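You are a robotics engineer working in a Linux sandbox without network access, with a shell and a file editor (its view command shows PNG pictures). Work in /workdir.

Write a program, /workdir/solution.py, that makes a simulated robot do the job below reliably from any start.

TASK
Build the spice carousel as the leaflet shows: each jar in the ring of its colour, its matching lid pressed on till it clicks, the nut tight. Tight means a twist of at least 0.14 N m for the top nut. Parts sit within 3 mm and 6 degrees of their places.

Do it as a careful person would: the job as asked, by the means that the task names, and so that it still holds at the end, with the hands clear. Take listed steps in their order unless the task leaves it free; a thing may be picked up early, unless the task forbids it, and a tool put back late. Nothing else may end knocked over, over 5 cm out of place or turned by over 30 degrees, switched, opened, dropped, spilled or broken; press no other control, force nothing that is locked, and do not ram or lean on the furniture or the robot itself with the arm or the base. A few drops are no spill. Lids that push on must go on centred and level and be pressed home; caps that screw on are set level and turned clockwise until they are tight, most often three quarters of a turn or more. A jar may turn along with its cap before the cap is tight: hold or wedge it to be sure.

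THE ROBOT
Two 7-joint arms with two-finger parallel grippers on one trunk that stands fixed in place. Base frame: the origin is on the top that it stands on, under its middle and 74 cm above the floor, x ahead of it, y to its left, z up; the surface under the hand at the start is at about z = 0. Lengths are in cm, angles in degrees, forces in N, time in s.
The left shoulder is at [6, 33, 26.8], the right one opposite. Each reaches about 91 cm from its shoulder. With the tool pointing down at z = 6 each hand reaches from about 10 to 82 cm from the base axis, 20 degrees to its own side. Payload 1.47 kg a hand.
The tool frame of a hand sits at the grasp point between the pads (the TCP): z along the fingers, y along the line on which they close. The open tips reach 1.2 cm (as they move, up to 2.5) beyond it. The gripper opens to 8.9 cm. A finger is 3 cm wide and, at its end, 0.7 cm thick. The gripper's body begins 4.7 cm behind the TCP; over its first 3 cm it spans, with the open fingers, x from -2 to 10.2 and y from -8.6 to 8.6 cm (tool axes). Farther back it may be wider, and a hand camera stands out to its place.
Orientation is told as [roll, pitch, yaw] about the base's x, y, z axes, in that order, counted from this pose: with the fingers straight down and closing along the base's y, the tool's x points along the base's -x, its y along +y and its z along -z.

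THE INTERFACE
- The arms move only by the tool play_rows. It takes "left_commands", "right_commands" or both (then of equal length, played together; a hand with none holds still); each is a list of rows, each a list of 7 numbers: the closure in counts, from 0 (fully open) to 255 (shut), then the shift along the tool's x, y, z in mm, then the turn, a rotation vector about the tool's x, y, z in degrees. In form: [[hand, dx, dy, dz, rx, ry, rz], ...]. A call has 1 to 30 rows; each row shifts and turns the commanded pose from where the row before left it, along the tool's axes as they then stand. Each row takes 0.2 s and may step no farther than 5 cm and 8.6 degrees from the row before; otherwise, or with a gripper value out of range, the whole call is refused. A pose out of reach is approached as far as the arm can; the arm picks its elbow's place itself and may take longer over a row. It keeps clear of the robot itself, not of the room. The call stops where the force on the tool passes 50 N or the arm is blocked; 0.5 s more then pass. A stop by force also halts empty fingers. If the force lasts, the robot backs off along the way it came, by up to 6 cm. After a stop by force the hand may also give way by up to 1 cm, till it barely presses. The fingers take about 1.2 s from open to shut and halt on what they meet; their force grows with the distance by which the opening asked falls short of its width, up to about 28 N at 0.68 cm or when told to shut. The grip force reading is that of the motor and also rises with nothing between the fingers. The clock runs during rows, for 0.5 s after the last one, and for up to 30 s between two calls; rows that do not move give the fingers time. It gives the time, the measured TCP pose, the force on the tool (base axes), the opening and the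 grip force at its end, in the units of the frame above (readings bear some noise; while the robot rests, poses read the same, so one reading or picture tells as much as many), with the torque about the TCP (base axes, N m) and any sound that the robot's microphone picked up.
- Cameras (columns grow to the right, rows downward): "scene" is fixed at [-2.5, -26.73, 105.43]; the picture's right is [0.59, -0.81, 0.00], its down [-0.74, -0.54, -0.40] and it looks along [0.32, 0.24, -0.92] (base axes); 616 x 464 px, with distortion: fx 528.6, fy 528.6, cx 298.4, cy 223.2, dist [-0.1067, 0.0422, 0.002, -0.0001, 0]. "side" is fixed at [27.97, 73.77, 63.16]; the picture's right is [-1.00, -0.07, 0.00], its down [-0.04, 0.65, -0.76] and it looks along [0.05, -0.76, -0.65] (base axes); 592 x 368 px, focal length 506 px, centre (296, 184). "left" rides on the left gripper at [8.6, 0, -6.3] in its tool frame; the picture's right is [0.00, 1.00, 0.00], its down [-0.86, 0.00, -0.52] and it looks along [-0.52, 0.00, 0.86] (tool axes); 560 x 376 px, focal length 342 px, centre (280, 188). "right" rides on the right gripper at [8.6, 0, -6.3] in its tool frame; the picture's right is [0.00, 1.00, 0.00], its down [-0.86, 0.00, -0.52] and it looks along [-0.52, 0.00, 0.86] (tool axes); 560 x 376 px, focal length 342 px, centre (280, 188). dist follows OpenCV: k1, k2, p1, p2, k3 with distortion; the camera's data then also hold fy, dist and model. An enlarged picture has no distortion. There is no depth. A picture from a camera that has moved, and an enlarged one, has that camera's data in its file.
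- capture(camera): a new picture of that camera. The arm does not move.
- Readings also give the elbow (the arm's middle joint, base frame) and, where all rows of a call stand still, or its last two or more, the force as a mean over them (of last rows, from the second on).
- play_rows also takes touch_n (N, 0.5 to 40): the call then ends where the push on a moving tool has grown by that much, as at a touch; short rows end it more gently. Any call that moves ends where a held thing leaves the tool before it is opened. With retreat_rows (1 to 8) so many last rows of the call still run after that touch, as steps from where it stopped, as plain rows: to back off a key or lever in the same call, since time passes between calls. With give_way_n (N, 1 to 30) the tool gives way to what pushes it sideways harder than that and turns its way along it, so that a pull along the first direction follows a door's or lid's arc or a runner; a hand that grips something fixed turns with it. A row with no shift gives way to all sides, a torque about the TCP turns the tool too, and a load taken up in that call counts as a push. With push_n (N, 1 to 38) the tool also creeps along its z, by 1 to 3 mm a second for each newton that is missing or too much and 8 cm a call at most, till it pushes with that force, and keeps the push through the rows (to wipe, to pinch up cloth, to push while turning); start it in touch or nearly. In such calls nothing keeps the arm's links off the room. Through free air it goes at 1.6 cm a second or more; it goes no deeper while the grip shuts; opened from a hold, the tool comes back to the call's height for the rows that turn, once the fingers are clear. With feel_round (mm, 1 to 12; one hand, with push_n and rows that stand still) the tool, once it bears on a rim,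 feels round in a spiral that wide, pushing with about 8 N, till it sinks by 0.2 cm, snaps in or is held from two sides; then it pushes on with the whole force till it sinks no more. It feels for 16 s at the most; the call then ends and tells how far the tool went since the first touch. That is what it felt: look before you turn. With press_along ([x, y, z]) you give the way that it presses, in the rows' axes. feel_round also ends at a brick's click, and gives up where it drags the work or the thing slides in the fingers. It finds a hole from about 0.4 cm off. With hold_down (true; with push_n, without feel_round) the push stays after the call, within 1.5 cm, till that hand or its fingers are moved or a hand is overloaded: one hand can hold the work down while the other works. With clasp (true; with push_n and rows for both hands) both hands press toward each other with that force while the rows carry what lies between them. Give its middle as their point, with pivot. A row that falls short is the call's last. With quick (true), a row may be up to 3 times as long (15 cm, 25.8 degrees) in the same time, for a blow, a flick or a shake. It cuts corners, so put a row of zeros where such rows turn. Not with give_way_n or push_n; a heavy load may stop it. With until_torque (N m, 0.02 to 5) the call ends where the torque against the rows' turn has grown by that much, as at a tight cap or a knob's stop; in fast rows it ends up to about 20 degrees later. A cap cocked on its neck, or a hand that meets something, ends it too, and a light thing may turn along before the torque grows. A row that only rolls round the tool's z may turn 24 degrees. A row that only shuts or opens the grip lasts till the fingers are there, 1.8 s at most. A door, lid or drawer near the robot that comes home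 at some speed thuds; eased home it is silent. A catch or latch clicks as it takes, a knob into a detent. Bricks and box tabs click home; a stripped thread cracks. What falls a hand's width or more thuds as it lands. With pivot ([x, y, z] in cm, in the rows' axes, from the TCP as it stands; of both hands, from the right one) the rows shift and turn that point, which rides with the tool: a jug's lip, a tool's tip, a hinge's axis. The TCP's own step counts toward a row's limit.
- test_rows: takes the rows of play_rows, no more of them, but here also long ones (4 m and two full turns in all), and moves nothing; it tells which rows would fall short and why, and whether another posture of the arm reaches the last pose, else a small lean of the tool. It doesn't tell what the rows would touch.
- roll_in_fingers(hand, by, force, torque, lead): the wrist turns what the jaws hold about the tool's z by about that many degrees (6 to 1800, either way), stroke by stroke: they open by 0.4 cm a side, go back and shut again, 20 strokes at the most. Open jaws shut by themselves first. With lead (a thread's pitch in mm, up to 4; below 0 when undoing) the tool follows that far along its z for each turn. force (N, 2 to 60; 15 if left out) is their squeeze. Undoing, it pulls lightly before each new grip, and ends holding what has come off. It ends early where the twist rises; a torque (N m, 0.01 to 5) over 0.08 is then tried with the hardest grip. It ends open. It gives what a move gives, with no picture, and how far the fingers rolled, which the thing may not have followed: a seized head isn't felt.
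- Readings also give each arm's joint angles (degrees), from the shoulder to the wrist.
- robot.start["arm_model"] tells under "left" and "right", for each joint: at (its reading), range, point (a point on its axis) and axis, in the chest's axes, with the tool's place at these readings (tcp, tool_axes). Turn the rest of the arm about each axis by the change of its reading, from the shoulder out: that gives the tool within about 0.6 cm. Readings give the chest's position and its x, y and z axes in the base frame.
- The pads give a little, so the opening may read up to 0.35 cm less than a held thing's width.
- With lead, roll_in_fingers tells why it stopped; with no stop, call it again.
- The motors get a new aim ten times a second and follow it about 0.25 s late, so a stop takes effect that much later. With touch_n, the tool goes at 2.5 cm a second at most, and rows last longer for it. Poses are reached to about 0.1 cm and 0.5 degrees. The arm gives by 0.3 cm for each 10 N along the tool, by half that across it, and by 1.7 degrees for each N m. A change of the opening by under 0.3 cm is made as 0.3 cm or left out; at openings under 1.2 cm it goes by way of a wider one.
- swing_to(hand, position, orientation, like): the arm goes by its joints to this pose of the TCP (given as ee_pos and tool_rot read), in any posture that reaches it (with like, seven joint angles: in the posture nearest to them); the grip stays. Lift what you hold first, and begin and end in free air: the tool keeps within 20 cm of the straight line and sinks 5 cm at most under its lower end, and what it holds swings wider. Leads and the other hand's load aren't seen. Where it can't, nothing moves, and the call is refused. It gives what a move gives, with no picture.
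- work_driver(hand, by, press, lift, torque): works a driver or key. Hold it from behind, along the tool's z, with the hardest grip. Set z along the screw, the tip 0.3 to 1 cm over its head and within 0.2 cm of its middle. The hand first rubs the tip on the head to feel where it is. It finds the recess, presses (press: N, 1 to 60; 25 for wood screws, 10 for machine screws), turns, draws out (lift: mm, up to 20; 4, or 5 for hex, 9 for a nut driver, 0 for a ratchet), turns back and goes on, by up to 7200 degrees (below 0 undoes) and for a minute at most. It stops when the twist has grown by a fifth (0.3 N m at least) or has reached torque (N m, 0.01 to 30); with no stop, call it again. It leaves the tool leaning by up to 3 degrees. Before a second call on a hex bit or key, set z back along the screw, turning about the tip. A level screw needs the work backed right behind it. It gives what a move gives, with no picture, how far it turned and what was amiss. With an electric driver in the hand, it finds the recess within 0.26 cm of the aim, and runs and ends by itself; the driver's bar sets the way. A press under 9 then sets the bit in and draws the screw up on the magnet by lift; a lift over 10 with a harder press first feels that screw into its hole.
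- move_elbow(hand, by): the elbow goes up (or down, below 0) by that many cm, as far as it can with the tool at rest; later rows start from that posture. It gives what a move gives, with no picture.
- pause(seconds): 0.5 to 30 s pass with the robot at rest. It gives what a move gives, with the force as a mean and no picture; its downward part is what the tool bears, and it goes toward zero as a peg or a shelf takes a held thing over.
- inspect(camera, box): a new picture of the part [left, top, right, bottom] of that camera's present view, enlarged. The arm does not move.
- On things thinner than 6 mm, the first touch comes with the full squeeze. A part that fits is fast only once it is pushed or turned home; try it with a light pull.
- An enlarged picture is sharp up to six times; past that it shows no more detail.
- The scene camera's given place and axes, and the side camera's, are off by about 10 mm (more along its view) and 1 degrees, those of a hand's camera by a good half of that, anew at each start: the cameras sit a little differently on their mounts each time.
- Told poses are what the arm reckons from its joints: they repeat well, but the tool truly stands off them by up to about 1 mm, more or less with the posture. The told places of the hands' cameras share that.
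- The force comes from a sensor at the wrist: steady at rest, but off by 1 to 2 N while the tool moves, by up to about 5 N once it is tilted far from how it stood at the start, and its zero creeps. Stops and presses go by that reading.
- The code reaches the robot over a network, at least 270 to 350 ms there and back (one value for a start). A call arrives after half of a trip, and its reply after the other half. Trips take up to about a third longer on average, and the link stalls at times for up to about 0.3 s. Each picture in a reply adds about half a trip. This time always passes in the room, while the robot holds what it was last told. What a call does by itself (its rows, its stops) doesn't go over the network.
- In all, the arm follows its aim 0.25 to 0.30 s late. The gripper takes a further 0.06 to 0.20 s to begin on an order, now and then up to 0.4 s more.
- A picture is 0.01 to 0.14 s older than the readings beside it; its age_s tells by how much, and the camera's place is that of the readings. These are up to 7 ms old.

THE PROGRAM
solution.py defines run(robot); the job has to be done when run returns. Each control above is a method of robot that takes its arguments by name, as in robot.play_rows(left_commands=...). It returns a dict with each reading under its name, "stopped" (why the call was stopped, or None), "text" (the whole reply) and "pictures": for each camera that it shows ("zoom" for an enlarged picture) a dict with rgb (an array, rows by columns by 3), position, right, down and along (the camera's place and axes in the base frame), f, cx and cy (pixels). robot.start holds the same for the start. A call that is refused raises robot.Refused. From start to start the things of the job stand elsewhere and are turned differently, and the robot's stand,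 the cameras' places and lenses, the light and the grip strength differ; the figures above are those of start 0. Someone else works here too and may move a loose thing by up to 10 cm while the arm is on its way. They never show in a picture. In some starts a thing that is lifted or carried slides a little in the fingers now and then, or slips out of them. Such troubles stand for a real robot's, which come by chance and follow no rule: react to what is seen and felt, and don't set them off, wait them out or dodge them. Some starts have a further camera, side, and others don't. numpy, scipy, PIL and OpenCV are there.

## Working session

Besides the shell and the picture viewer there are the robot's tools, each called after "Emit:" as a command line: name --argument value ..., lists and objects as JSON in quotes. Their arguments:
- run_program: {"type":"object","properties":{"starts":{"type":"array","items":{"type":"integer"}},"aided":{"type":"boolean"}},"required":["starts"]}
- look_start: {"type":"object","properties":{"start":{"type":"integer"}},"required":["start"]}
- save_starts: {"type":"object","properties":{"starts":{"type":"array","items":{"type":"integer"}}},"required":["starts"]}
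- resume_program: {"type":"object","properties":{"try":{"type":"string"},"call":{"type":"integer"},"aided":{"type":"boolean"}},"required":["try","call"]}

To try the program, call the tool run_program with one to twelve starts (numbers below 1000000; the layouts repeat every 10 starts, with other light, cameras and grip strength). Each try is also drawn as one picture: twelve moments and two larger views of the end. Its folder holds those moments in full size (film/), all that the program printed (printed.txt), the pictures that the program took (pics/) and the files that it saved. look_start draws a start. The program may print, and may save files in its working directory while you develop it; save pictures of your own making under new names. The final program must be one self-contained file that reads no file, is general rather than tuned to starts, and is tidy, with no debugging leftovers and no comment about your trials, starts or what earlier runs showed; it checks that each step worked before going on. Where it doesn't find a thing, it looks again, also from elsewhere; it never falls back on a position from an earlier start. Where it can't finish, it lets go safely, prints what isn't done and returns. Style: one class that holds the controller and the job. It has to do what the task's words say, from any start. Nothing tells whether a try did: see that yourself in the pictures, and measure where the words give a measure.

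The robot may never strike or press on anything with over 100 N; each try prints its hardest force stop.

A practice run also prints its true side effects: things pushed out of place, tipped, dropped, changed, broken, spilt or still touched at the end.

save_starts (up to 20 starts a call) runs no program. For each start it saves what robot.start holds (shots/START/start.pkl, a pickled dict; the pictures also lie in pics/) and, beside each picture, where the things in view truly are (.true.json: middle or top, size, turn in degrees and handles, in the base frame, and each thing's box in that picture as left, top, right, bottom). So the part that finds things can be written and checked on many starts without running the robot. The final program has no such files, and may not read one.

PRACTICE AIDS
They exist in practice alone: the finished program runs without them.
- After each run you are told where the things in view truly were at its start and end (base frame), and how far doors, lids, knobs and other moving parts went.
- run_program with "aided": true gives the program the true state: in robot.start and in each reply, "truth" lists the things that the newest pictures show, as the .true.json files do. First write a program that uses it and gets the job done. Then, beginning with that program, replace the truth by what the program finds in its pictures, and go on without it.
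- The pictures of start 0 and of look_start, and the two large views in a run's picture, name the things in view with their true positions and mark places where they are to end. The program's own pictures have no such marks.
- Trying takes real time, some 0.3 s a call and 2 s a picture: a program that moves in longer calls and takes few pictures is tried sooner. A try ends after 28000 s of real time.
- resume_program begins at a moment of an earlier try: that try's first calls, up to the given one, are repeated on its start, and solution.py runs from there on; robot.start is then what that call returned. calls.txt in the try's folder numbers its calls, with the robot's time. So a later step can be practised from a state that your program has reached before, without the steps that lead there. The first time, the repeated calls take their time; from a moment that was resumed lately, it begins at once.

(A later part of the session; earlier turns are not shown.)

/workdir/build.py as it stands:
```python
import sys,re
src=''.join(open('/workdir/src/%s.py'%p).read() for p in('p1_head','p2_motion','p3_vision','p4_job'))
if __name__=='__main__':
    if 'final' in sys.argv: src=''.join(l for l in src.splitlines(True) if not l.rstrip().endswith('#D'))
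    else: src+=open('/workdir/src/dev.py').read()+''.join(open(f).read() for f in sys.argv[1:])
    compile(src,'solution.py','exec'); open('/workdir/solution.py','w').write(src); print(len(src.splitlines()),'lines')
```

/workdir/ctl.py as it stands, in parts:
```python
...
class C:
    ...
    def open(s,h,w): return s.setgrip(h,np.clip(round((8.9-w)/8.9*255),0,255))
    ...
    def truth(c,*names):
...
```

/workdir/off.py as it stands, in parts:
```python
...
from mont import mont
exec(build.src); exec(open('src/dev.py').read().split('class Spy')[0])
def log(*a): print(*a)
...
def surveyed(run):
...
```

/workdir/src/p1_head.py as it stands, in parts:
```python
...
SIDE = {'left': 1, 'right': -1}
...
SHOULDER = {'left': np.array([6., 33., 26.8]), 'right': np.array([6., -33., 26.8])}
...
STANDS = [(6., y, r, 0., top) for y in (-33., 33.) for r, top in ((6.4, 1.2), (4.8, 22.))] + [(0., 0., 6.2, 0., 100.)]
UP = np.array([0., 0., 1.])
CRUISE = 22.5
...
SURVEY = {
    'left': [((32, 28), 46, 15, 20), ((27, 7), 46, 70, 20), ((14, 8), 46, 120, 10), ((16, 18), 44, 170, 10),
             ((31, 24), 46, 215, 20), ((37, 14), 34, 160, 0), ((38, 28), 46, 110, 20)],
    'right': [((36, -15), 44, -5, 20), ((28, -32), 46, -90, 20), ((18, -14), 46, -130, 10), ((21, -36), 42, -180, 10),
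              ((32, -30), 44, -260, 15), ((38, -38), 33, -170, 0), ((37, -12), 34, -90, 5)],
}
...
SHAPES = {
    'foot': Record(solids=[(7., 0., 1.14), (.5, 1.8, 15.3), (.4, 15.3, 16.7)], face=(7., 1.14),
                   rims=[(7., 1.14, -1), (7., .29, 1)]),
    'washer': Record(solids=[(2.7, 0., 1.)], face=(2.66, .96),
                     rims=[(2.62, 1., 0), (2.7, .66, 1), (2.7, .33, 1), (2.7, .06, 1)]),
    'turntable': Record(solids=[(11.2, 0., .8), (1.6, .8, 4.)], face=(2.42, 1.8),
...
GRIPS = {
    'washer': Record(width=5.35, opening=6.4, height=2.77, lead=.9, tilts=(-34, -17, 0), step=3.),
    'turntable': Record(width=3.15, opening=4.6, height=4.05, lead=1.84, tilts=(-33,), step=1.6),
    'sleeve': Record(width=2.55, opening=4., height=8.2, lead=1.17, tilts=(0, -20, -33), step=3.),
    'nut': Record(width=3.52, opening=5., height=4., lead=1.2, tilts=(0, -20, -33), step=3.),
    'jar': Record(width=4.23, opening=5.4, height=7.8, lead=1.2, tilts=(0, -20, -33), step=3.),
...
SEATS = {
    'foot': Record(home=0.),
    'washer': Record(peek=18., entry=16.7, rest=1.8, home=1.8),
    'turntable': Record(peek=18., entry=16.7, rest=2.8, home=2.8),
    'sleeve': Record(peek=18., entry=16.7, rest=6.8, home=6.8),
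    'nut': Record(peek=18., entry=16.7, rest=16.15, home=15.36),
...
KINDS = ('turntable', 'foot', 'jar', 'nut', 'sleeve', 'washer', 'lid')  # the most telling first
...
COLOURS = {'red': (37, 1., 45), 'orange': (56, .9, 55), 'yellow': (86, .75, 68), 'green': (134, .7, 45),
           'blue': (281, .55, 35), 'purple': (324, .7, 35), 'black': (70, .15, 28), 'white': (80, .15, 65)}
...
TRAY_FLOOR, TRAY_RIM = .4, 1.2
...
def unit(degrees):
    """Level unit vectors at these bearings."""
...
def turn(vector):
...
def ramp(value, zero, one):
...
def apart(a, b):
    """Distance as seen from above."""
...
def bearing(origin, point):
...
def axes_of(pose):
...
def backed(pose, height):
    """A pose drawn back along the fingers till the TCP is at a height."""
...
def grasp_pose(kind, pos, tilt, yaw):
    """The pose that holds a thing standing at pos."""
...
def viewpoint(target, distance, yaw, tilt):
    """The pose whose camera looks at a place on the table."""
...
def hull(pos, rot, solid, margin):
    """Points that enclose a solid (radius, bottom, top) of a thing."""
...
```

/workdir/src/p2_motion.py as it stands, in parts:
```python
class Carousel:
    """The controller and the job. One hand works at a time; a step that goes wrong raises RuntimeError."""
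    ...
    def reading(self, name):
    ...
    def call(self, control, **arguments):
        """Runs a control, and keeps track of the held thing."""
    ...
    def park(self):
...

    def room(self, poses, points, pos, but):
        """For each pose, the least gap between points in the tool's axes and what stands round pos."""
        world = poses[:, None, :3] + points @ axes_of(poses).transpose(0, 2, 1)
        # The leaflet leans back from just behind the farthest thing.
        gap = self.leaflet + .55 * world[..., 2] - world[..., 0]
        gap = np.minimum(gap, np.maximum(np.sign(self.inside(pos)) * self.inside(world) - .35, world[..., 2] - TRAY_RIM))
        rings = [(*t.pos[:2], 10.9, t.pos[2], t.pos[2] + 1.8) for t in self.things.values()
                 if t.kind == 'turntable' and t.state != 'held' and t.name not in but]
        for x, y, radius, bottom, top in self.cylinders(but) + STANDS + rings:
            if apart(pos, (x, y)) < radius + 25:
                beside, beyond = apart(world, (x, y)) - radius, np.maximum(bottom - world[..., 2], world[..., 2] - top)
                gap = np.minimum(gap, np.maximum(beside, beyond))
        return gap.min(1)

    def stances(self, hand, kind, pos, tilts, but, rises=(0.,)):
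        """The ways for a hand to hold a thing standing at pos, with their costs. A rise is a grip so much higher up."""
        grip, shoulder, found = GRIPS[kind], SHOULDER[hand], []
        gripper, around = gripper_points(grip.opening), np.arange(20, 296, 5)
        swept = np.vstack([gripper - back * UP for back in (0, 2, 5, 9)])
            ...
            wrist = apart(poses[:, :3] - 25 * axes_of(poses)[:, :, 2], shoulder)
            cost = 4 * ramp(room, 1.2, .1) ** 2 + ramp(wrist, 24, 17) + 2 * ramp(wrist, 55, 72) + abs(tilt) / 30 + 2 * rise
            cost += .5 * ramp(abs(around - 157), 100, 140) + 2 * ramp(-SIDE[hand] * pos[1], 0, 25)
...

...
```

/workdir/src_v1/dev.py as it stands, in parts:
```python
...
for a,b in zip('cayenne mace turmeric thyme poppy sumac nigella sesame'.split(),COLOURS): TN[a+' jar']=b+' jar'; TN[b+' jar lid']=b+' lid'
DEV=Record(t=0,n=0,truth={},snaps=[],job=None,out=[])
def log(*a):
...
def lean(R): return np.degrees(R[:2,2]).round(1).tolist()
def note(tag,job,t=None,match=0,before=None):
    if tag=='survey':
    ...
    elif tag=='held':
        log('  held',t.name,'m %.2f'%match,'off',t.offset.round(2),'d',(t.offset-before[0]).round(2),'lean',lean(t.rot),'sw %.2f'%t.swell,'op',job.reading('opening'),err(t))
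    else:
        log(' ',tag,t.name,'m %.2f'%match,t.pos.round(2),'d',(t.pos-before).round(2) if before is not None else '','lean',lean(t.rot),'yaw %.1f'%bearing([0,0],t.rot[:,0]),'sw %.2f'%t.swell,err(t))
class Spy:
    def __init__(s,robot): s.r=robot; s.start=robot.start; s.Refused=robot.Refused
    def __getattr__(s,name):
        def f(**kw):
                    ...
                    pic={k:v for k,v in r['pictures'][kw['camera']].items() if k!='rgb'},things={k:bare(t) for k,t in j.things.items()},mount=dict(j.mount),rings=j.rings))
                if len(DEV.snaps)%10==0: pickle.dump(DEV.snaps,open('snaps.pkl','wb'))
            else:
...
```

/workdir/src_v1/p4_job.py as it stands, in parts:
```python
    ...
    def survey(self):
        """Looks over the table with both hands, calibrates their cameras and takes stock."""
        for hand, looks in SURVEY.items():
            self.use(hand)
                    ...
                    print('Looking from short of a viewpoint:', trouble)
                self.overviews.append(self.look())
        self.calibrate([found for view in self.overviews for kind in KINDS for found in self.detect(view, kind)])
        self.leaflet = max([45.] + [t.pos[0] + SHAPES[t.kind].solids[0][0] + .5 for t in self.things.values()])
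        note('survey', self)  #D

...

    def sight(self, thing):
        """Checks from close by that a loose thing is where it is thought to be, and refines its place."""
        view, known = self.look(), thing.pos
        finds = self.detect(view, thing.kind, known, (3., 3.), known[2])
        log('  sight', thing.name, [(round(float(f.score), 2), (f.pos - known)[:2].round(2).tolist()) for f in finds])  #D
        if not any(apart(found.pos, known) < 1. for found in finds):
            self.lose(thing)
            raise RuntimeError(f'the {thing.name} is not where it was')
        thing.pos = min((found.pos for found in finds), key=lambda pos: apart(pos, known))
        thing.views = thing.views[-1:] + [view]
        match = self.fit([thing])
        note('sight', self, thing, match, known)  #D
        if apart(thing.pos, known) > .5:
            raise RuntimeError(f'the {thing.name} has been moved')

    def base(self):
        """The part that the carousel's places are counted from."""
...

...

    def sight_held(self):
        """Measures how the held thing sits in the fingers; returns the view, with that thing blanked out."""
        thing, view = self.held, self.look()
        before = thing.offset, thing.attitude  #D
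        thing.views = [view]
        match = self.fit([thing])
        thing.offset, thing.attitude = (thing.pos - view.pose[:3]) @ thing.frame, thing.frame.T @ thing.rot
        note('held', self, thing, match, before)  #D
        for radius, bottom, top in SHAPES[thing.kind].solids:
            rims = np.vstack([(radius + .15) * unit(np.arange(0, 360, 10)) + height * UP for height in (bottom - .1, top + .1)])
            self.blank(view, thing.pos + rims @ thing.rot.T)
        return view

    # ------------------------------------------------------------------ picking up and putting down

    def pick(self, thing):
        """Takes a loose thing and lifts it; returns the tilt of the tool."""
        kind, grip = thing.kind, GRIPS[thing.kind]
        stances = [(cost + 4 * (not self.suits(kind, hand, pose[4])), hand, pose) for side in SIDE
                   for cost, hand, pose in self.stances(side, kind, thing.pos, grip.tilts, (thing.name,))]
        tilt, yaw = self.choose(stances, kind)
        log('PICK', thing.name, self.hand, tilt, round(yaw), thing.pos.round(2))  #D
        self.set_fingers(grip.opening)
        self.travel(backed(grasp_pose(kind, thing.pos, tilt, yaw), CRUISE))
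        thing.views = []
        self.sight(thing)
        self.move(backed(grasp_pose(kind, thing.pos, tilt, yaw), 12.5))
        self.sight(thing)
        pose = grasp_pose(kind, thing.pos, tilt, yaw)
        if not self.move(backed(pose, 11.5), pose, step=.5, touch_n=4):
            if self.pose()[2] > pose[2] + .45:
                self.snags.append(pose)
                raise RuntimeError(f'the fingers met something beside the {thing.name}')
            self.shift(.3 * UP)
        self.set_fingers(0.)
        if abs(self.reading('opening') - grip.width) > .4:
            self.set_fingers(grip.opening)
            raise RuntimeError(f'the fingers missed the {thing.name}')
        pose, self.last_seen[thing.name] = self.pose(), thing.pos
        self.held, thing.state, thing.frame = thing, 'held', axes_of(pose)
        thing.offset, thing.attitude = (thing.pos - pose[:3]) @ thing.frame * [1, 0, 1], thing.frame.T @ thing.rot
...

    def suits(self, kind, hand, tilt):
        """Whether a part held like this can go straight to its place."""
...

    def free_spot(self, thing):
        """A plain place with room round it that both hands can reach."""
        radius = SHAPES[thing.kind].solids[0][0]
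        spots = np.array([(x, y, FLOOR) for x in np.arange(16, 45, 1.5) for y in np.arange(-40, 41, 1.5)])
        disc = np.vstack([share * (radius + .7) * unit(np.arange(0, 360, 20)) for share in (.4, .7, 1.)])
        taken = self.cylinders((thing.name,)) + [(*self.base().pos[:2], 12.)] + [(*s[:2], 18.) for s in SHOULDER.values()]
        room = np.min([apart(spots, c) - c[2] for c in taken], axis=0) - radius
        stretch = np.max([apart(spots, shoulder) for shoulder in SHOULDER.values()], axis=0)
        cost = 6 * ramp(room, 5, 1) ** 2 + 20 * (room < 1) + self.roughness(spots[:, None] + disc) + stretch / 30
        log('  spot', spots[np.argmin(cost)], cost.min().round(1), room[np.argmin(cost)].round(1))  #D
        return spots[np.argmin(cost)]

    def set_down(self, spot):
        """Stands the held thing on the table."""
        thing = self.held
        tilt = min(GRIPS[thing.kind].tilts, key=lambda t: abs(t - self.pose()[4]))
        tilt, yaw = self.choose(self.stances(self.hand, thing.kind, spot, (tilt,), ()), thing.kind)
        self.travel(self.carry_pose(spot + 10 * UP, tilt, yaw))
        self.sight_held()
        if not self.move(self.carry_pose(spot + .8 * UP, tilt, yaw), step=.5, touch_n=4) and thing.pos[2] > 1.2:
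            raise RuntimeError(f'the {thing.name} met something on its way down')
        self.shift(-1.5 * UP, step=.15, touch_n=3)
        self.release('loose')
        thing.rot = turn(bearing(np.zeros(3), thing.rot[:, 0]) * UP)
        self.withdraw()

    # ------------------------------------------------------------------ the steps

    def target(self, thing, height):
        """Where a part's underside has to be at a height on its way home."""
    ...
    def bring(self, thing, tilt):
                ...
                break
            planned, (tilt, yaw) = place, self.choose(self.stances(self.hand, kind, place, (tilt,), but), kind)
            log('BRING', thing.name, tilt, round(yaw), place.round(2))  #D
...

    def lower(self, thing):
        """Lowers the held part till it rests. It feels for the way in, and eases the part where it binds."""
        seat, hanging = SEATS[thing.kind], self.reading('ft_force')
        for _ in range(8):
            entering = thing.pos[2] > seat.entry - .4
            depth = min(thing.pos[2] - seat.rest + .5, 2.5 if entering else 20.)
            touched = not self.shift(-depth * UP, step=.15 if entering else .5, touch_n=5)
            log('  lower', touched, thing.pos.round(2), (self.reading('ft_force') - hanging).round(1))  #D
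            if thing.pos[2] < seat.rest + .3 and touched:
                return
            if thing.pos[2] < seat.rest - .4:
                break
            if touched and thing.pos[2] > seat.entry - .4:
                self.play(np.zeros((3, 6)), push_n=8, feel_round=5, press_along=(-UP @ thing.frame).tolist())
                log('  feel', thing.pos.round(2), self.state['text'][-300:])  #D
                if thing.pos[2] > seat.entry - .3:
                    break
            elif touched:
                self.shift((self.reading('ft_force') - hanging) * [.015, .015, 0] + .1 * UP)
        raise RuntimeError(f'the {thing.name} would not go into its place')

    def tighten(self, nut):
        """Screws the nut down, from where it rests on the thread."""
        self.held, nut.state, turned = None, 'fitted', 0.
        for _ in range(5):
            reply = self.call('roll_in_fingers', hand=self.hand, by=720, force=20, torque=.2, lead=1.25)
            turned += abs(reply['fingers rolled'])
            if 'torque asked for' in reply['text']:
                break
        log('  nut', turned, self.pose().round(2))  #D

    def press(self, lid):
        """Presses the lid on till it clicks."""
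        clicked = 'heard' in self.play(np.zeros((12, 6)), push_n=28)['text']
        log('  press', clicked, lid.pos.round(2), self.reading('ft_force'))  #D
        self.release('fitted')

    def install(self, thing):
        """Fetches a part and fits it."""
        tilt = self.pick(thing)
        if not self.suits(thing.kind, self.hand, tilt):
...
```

View /workdir/view/a.png

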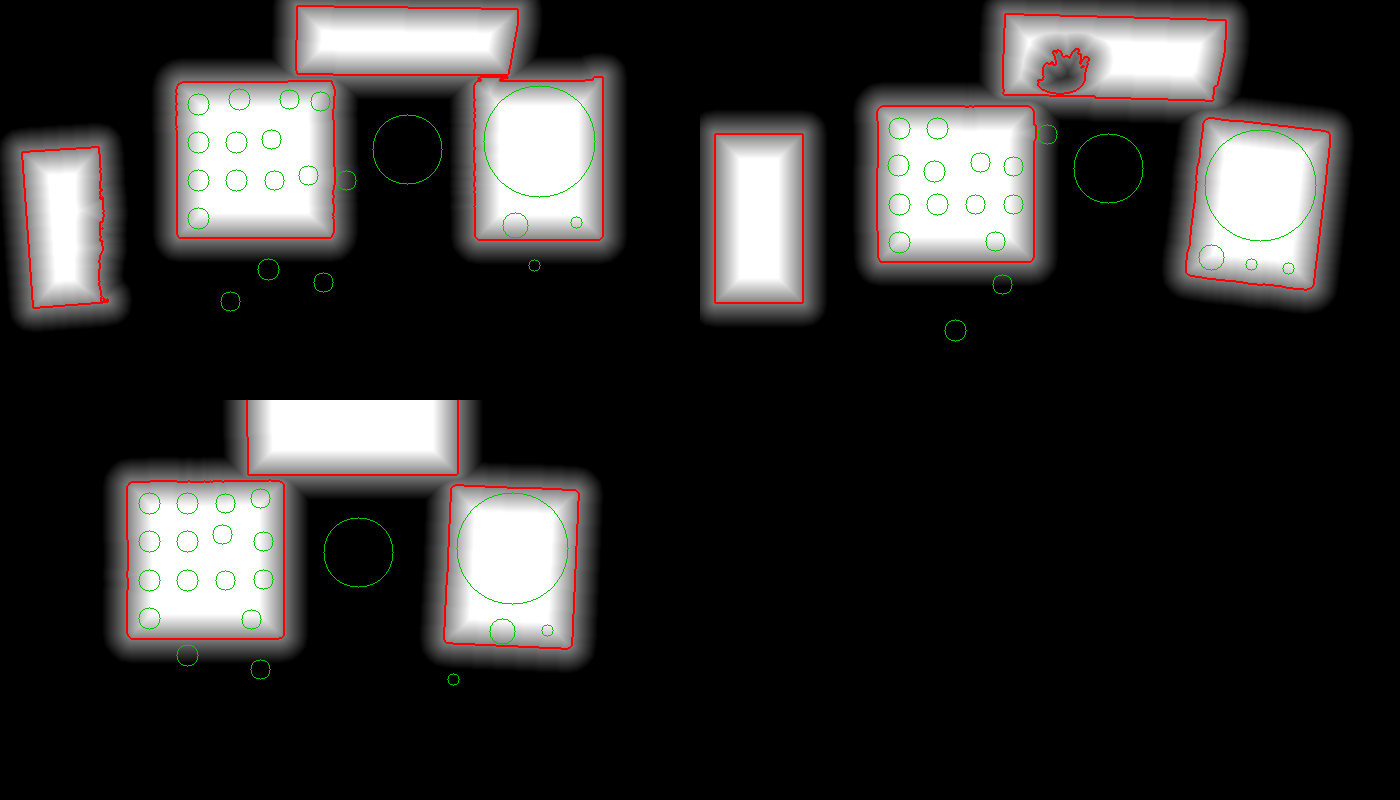

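```bash
cd /workdir; python3 - <<'E'
def sub(path, pairs):
    s=open(path).read()
    for a,b in pairs:
        assert s.count(a)==1,(path,a,s.count(a))
        s=s.replace(a,b)
    open(path,'w').write(s)
def cut(path,a,b,new):
    s=open(path).read(); i=s.index(a); k=s.index(b,i) if b else len(s); open(path,'w').write(s[:i]+new+s[k:])
P='src/p4_job.py'
sub(P,[("        for hand, looks in SURVEY.items():","        views = []\n        for hand, looks in SURVEY.items():"),
("self.overviews.append(self.look())","views.append(self.look())"),
("for view in self.overviews for kind in KINDS for found in self.detect(view, kind)])\n","for view in views for kind in KINDS for found in self.detect(view, kind)])\n        self.map_trays(views)\n"),
])
cut(P,"    def sight(self","    def base(self",'''    def sight(self, thing):
        """Checks from close by that a loose thing is where it is thought to be, and refines its place."""
        view, known = self.look(), thing.pos
        finds = self.detect(view, thing.kind, known, (1.5, 1.5), known[2])
        thing.views = thing.views[-1:] + [view]
        match = self.best_fit(thing, [found.pos - known for found in finds])
        note('sight', self, thing, match, known, [round(float(f.score), 2) for f in finds])  #D
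        if match < (.45 if finds else .65) or apart(thing.pos, known) > 1.:
            self.lose(thing)
            raise RuntimeError(f'the {thing.name} is not where it was')
        if apart(thing.pos, known) > .5:
            raise RuntimeError(f'the {thing.name} has been moved')

''')
cut(P,"    def sight_held(self","    def suits(self",'''    def sight_held(self):
        """Measures how the held thing sits in the fingers; returns the view, with that thing blanked out."""
        thing, view = self.held, self.look()
        before = thing.offset, thing.attitude  #D
        thing.views, ahead = [view], unit(view.pose[5])
        match = self.best_fit(thing, [-.35 * UP, .35 * UP, .5 * ahead, -.5 * ahead, -.7 * UP])
        thing.offset, thing.attitude = (thing.pos - view.pose[:3]) @ thing.frame, thing.frame.T @ thing.rot
        note('held', self, thing, match, before)  #D
        for solid in SHAPES[thing.kind].solids:
            self.blank(view, hull(thing.pos, thing.rot, solid, .12))
        return view

    # ------------------------------------------------------------------ picking up and putting down

    def pick(self, thing):
        """Takes a loose thing and lifts it; returns the tilt of the tool."""
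        kind, grip, rises = thing.kind, GRIPS[thing.kind], (0., .35, .7) if thing.kind == 'lid' else (0.,)
        stances = [stance for hand in SIDE for stance in self.stances(hand, kind, thing.pos, grip.tilts, (thing.name,), rises)]
        for stance in stances:
            stance.cost += 4 * (not self.suits(kind, stance.hand, stance.tilt))
        stance = self.choose(stances, kind)
        log('PICK', thing.name, self.hand, stance.tilt, round(stance.yaw), 'rise', stance.rise, 'cost %.1f' % stance.cost, thing.pos.round(2))  #D

        def grasp():
            return grasp_pose(kind, thing.pos + stance.rise * UP, stance.tilt, stance.yaw)

        self.set_fingers(grip.opening)
        thing.views, above = [], viewpoint(thing.pos, 34, stance.yaw, 0)
        self.travel(above if kind == 'washer' and stance.tilt and self.can_reach(above) else backed(grasp(), CRUISE))
        self.sight(thing)
        self.move(backed(grasp(), CRUISE), backed(grasp(), 12.5))
        self.sight(thing)
        if not self.move(backed(grasp(), 11.5), grasp(), step=.5, touch_n=4):
            if self.pose()[2] > grasp()[2] + .45:
                self.snags.append(grasp())
                raise RuntimeError(f'the fingers met something beside the {thing.name}')
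            self.shift(.3 * UP)
        self.set_fingers(0.)
        if not -.4 < self.reading('opening') - grip.width < .2:
            self.snags.append(grasp())
            self.set_fingers(grip.opening)
            raise RuntimeError(f'the fingers missed the {thing.name}')
        pose, self.last_seen[thing.name] = self.pose(), thing.pos
        self.held, thing.state, thing.frame = thing, 'held', axes_of(pose)
        thing.offset, thing.attitude = (thing.pos - pose[:3]) @ thing.frame * [1, 0, 1], thing.frame.T @ thing.rot
        if kind in ('nut', 'washer'): self.sight_held()  #D
        self.shift(1.5 * UP, step=.8)
        if apart(thing.pos, SHOULDER[self.hand]) < 18:
            self.withdraw()
        return stance.tilt

''')
cut(P,"    def free_spot(self","    # ------------------------------------------------------------------ the steps",'''    def free_spot(self, thing):
        """A level place with room round it that both hands can reach."""
        radius = SHAPES[thing.kind].solids[0][0]
        spots = np.array([(x, y, 0.) for x in np.arange(16, 45, 1.5) for y in np.arange(-40, 41, 1.5)])
        taken = self.cylinders((thing.name,)) + [(*self.base().pos[:2], 12.)] + [(*s[:2], 18.) for s in SHOULDER.values()]
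        inside = self.inside(spots)
        room = np.min([apart(spots, c) - c[2] for c in taken + [(*snag[:2], 1.) for snag in self.snags]] + [abs(inside) + 1], axis=0) - radius
        stretch = np.max([apart(spots, shoulder) for shoulder in SHOULDER.values()], axis=0)
        best = np.argmin(6 * ramp(room, 6, 1) ** 2 + 20 * (room < 1.5) + stretch / 30)
        log('  spot', spots[best], room[best].round(1))  #D
        return spots[best] + TRAY_FLOOR * (inside[best] > 0) * UP

    def set_down(self, spot):
        """Stands the held thing on the table."""
        thing = self.held
        tilt = min(GRIPS[thing.kind].tilts, key=lambda t: abs(t - self.pose()[4]))
        yaw = self.choose(self.stances(self.hand, thing.kind, spot, (tilt,), (), (0., .7)), thing.kind).yaw
        self.travel(self.carry_pose(spot + 10 * UP, tilt, yaw))
        self.sight_held()
        pose = self.carry_pose(spot + .8 * UP, tilt, yaw)
        if not self.move(pose, step=.5, touch_n=4) and thing.pos[2] > spot[2] + 1:
            self.snags.append(pose)
            raise RuntimeError(f'the {thing.name} met something on its way down')
        self.shift(-2 * UP, step=.15, touch_n=3)
        self.release('loose')
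        thing.pos, thing.rot = np.r_[thing.pos[:2], spot[2]], turn(bearing(np.zeros(3), thing.rot[:, 0]) * UP)
        self.withdraw()

''')
sub(P,[("planned, (tilt, yaw) = place, self.choose(self.stances(self.hand, kind, place, (tilt,), but), kind)",
        "planned, yaw = place, self.choose(self.stances(self.hand, kind, place, (tilt,), but), kind).yaw")])
cut(P,"    def lower(self",None,'''    def lower(self, thing):
        """Lowers the held part till it rests. Where it catches, it feels for the way in."""
        seat, hanging = SEATS[thing.kind], self.reading('ft_force')[2]
        for _ in range(7):
            entering = thing.pos[2] > seat.entry - 1.5
            depth = min(thing.pos[2] - seat.rest + 1.2, 3.3 if entering else 20.)
            touched = not self.shift(-depth * UP, step=.15 if entering else .5, touch_n=4) or self.reading('ft_force')[2] > hanging + 3
            log('  lower', touched, thing.pos.round(2), (self.reading('ft_force') - hanging * UP).round(1))  #D
            if thing.pos[2] < seat.rest - .7:
                break
            if touched and thing.pos[2] < seat.rest + .33:
                return
            if touched:
                caught = thing.pos[2]
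                self.play(np.zeros((3, 6)), push_n=8, feel_round=5, press_along=(-UP @ thing.frame).tolist())
                log('  feel', thing.pos.round(2))  #D
                if thing.pos[2] > caught - .2:
                    break
        raise RuntimeError(f'the {thing.name} would not go into its place')

    def tighten(self, nut):
        """Screws the nut down, from where it rests on the thread; it takes some five turns."""
        self.held, turned, tight = None, 0., False
        while turned < 3600 and not tight:
            reply = self.call('roll_in_fingers', hand=self.hand, by=720, force=20, torque=.2, lead=1.25)
            turned += max(abs(reply['fingers rolled']), 90)
            tight = 'torque asked for' in reply['text']
        log('  nut', turned, self.pose().round(2))  #D
        nut.state, nut.frame, nut.views = 'fitted', np.eye(3), []
        self.set_fingers(GRIPS['nut'].opening)

    def press(self, lid):
        """Presses the lid on till it clicks."""
        for force in (28, 38):
            clicked = 'snap' in self.play(np.zeros((10, 6)), push_n=force)['text']
            log('  press', force, clicked, lid.pos.round(2), self.reading('ft_force'))  #D
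            if clicked:
                break
        self.release('fitted')

    def install(self, thing):
        """Fetches a part and fits it, or stands it where a hand can take it better."""
        tilt = self.pick(thing)
        if not self.suits(thing.kind, self.hand, tilt):
            self.set_down(self.free_spot(thing))
            return
        self.bring(thing, tilt)
        self.lower(thing)
        if thing.kind == 'nut':
            self.tighten(thing)
        elif thing.kind == 'lid':
            self.press(thing)
        else:
            self.release('fitted')
        self.things['foot'].state = 'fitted'
        self.move(backed(self.pose(), max(CRUISE, self.pose()[2] + 4)))
        self.sight_carousel(self.look(), fresh=True)

    def clear_way(self):
        """Moves aside what stands where the turntable is to go."""
        for thing in list(self.things.values()):
            if thing.state == 'loose' and thing.kind != 'turntable' and apart(thing.pos, self.base().pos) < 11.5 + SHAPES[thing.kind].solids[0][0]:
                self.pick(thing)
                self.set_down(self.free_spot(thing))

    def recover(self):
        """Brings the hand clear and empty after a step went wrong."""
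        for _ in range(3):
            try:
                if self.held:
                    self.set_down(self.free_spot(self.held))
                self.withdraw()
                return
            except RuntimeError as trouble:
                print(f'Not clear yet, as {trouble}.')
                log('TROUBLE2', trouble)  #D
        raise RuntimeError('the hand could not get clear')

    def fit_part(self, name):
        for _ in range(7):
            thing = self.find(name)
            try:
                if name == 'turntable':
                    self.clear_way()
                self.install(thing)
            except RuntimeError as trouble:
                print(f'Trying again, as {trouble}.')
                log('TROUBLE', trouble)  #D
                self.recover()
            if thing.state == 'fitted':
                return
        raise RuntimeError(f'the {name} could not be fitted')

    def run(self):
        todo = ['washer', 'turntable', 'sleeve', 'nut'] + [f'{colour} {kind}' for kind in ('jar', 'lid') for colour in COLOURS]
        try:
            self.survey()
            self.find('foot')
            self.find('turntable')
            self.read_rings()
            while todo:
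                self.fit_part(todo[0])
                todo.pop(0)
            self.park()
        except RuntimeError as trouble:
            print(f'Giving up, as {trouble}. Not done: {", ".join(todo)}.')


def run(robot):
    Carousel(robot).run()
''')
sub('src/dev.py',[("def note(tag,job,t=None,match=0,before=None):","def note(tag,job,t=None,match=0,before=None,extra=''):"),
("'sw %.2f'%t.swell,err(t))\nclass","err(t),extra)\nclass"),("'sw %.2f'%t.swell,'op'","'op'"),
("""                if len(DEV.snaps)%10==0""","""                watch(j)
                if len(DEV.snaps)%10==0"""),
("class Spy:","""def watch(j):
    for n,T in DEV.truth.items():
        old=DEV.where.get(n); DEV.where[n]=T; t=j.things.get(n)
        if old and (t is None or t.state=='loose') and n not in DEV.handled and (np.linalg.norm(np.subtract(T['centre'],old['centre']))>.35 or abs(T['tilt']-old['tilt'])>8): log('WATCH',n,old['centre'],'->',T['centre'],'tilt',T['tilt'])
        DEV.handled.discard(n)
    if j.held: DEV.handled.add(j.held.name)
class Spy:"""),("job=None,out=[])","job=None,where={},handled=set())"),
])
E
python3 build.py; cat > t10.py <<'E'
from off import *
for run in ('016_start0','016_start2','016_start13'):
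    j,S=surveyed(run); j.map_trays(j.overviews); j.leaflet=max([45.] + [t.pos[0] + SHAPES[t.kind].solids[0][0] + .5 for t in j.things.values()])
    print(run); t0=time.time()
    for t in list(j.things.values()):
        if t.kind=='foot': continue
        st=[s for h in SIDE for s in j.stances(h,t.kind,t.pos,GRIPS[t.kind].tilts,(t.name,),(0,.35,.7) if t.kind=='lid' else (0,))]
        for s in st: s.cost+=4*(not j.suits(t.kind,s.hand,s.tilt))
        b=min(st,key=lambda s:s.cost) if st else None
        print('  ',t.name,t.pos.round(1),len(st),b and (b.hand,b.tilt,round(b.yaw),b.rise,round(float(b.cost),1)),j.free_spot(t) if t.kind=='washer' else '')
    print(time.time()-t0)
E
python3 t10.py
```

```text
1125 lines
016_start0
   turntable [ 41.4 -38.    0.4] 54 ('right', -33, -88, 0, 1.1) 
   orange jar [33.8 14.8  0.3] 330 ('left', 0, 47, 0, 0.6) 
   blue jar [34.8  8.   0.3] 302 ('left', 0, 49, 0, 0.6) 
   white jar [33.8  0.5 -0.1] 316 ('right', 0, -90, 0, 0.0) 
   red jar [42.  15.6  0.3] 301 ('left', 0, 34, 0, 0.6) 
   black jar [13.3  5.  -0.1] 202 ('right', 0, -101, 0, 0.4) 
   green jar [ 9.4 23.7 -0. ] 70 ('left', -33, 110, 0, 5.7) 
   purple jar [49.9 11.9  0.3] 165 ('left', 0, 49, 0, 0.6) 
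   yellow jar [49.5  5.6  0.3] 168 ('left', 0, 48, 0, 0.6) 
   nut [ 25.3 -45.6   0.4] 159 ('right', 0, -173, 0, 0.3) 
   sleeve [ 16.8 -37.1   0. ] 112 ('right', -33, -201, 0, 1.3) 
  spot [19. -4.  0.] 5.8
   washer [ 24.8 -33.3   0.5] 55 ('right', -34, -141, 0, 3.5) [19. -4.  0.]
   purple lid [16.  16.1 -0. ] 668 ('left', 0, 0, 0, 1.2) 
   red lid [33.8 22.5  0.4] 467 ('left', 0, 54, 0, 0.7) 
   yellow lid [41.4 22.5  0.4] 352 ('left', 0, 233, 0, 0.6) 
   green lid [26.1 30.   0.4] 557 ('left', 0, 182, 0.35, 3.2) 
   white lid [33.7 30.   0.4] 757 ('left', 0, 64, 0, 0.6) 
   black lid [41.4 30.1  0.4] 506 ('left', 0, 65, 0, 0.6) 
   blue lid [50.  21.9  0.4] 145 ('left', 0, 16, 0, 2.8) 
   orange lid [49.  30.1  0.4] 269 ('left', 0, 46, 0, 2.0) 
32.64509415626526
016_start2
   turntable [ 32.8 -42.3   0.4] 61 ('right', -33, -89, 0, 1.1) 
   black jar [21.6 10.6  0.3] 311 ('left', 0, 5, 0, 0.6) 
   blue jar [29.   7.1  0.3] 314 ('right', 0, -90, 0, 0.6) 
   orange jar [29.  14.7  0.3] 324 ('left', 0, 22, 0, 0.6) 
   red jar [36.6  7.1  0.3] 305 ('right', 0, -92, 0, 0.6) 
   white jar [37.3 13.6  0.3] 300 ('left', 0, 43, 0, 0.6) 
   yellow jar [43.   0.3 -0.1] 207 ('right', 0, -88, 0, 0.0) 
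   green jar [12.9  9.2 -0.2] 209 ('left', 0, -14, 0, 0.6) 
   nut [ 16.1 -48.    0.4] 114 ('right', 0, -116, 0, 1.1) 
   sleeve [ 16.9 -40.5   0.5] 83 ('right', -20, -215, 0, 1.2) 
  spot [16. -4.  0.] 6.0
   washer [ 18.2 -32.4   0.4] 55 ('right', -34, -157, 0, 3.8) [16. -4.  0.]
   yellow lid [35.5 23.   0.3] 471 ('left', 0, 221, 0, 0.6) 
   red lid [29.  22.4  0.3] 371 ('left', 0, 225, 0, 0.6) 
   green lid [21.4 30.   0.3] 377 ('left', -20, 149, 0.35, 6.9) 
   orange lid [44.2 30.   0.3] 109 ('left', 0, 30, 0.35, 4.9) 
   blue lid [44.2 22.4  0.3] 155 ('left', 0, 4, 0, 1.1) 
   white lid [29.  30.   0.3] 717 ('left', 0, 63, 0, 0.7) 
   black lid [36.6 30.   0.3] 646 ('left', 0, 64, 0, 0.6) 
   purple lid [ 3.7 18.6 -0.2] 402 ('left', -20, 36, 0, 6.3) 
29.16431951522827
016_start13
   turntable [ 40.1 -32.8   0.3] 66 ('right', -33, -90, 0, 1.1) 
   blue jar [33.8 17.1  0.4] 320 ('left', 0, 30, 0, 0.6) 
   green jar [25.9 19.6  0.4] 307 ('left', 0, 26, 0, 0.6) 
   orange jar [33.8 24.7  0.4] 269 ('left', 0, 43, 0, 0.6) 
   red jar [41.4 17.1  0.4] 296 ('left', 0, 36, 0, 0.6) 
   black jar [15.9 17.8 -0.1] 268 ('left', 0, 3, 0, 1.4) 
   purple jar [49.  24.7  0.4] 129 ('left', 0, 139, 0, 0.6) 
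   yellow jar [50.2 17.8  0.4] 181 ('left', 0, 41, 0, 0.6) 
   white jar [42.8 25.2  0.4] 182 ('left', 0, 138, 0, 0.6) 
   nut [ 23.8 -39.6   0.3] 159 ('right', 0, -175, 0, 0.9) 
   sleeve [ 13.9 -20.9  -0.1] 188 ('right', -20, -123, 0, 0.8) 
  spot [16.   0.5  0. ] 8.6
   washer [ 23.4 -30.8   0.4] 46 ('right', -34, -138, 0, 5.0) [16.   0.5  0. ]
   purple lid [18.7 32.3 -0. ] 157 ('left', -20, 177, 0, 5.6) 
   yellow lid [41.4 32.4  0.3] 239 ('left', 0, 244, 0, 0.6) 
   red lid [33.8 32.3  0.4] 386 ('left', 0, 224, 0, 0.6) 
   green lid [26.1 39.9  0.4] 396 ('left', 0, 144, 0, 3.1) 
   white lid [33.8 39.9  0.4] 488 ('left', 0, 114, 0, 0.6) 
   blue lid [49.  32.3  0.4] 112 ('left', 0, 44, 0.35, 2.6) 
   black lid [41.4 39.9  0.4] 423 ('left', 0, 116, 0, 0.6) 
   orange lid [49.1 40.   0.4] 176 ('left', 0, 44, 0, 2.0) 
33.32215237617493
```

```bash
cd /workdir; cat > ed.py <<'E'
def sub(path, pairs):
    s=open(path).read()
    for a,b in pairs:
        assert s.count(a)==1,(path,a,s.count(a))
        s=s.replace(a,b)
    open(path,'w').write(s)
def cut(path,a,b,new):
    s=open(path).read(); i=s.index(a); k=s.index(b,i) if b else len(s); open(path,'w').write(s[:i]+new+s[k:])
H,M,V,P=['src/%s.py'%n for n in('p1_head','p2_motion','p3_vision','p4_job')]
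E
python3 - <<'E'
from ed import *
cut(M,"    def room(self","    def stances(self",'''    def room(self, poses, points, pos, but):
        """For poses that differ in yaw alone, the least gap between points in the tool's axes and what stands round pos."""
        world = poses[:, None, :3] + points @ axes_of(poses).transpose(0, 2, 1)
        height, low = world[0, :, 2], np.argsort(world[0, :, 2])[:200]
        # The leaflet leans back from just behind the farthest thing.
        gap = np.minimum((self.leaflet + .55 * height - world[..., 0]).min(1),
                         np.maximum(np.sign(self.inside(pos)) * self.inside(world[:, low]) - .35, height[low] - TRAY_RIM).min(1))
        rings = [(*t.pos[:2], 10.9, t.pos[2], t.pos[2] + 1.8) for t in self.things.values()
                 if t.kind == 'turntable' and t.state != 'held' and t.name not in but]
        spread = apart(world[0], pos)
        for x, y, radius, bottom, top in self.cylinders(but) + STANDS + rings:
            beyond = np.maximum(bottom - height, height - top)
            near = (beyond < 1.3) & (abs(spread - apart(pos, (x, y))) < radius + 1.3)
            beside = np.hypot(world[:, near, 0] - x, world[:, near, 1] - y) - radius
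            gap = np.minimum(gap, np.maximum(beside, beyond[near]).min(1, initial=9.))
        return gap

''')
sub(M,[("cost = 4 * ramp(room, 1.2, .1) ** 2 + ramp(wrist, 24, 17) + 2 * ramp(wrist, 55, 72) + abs(tilt) / 30 + 2 * rise",
"cost = 3 * ramp(room, 1.2, .1) ** 2 + 4 * ramp(room, .4, .1) + abs(tilt) / 30 + 2 * rise\n            cost += ramp(wrist, 24, 17) + 2 * ramp(wrist, 55, 72)")])
E
python3 t10.py | grep -E 'washer|^[0-9]|green lid|orange lid|purple lid'; python3 build.py
```

```text
016_start0
   washer [ 24.8 -33.3   0.5] 55 ('right', -34, -141, 0, 3.4) [19. -4.  0.]
   purple lid [16.  16.1 -0. ] 668 ('left', 0, 0, 0, 1.2) 
   green lid [26.1 30.   0.4] 557 ('left', 0, 182, 0.35, 2.9) 
   orange lid [49.  30.1  0.4] 269 ('left', 0, 46, 0, 1.6) 
1.6372601985931396
016_start2
   washer [ 18.2 -32.4   0.4] 55 ('right', -34, -157, 0, 3.3) [16. -4.  0.]
   green lid [21.4 30.   0.3] 377 ('left', -20, 149, 0.35, 6.7) 
   orange lid [44.2 30.   0.3] 109 ('left', 0, 30, 0.7, 6.0) 
   purple lid [ 3.7 18.6 -0.2] 402 ('left', -20, 36, 0, 6.3) 
1.4128568172454834
016_start13
   washer [ 23.4 -30.8   0.4] 46 ('right', 0, -183, 0, 5.3) [16.   0.5  0. ]
   purple lid [18.7 32.3 -0. ] 157 ('left', -20, 177, 0, 5.6) 
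   green lid [26.1 39.9  0.4] 396 ('left', 0, 144, 0, 2.5) 
   orange lid [49.1 40.   0.4] 176 ('left', 0, 44, 0, 1.7) 
1.4002153873443604
1129 lines
```

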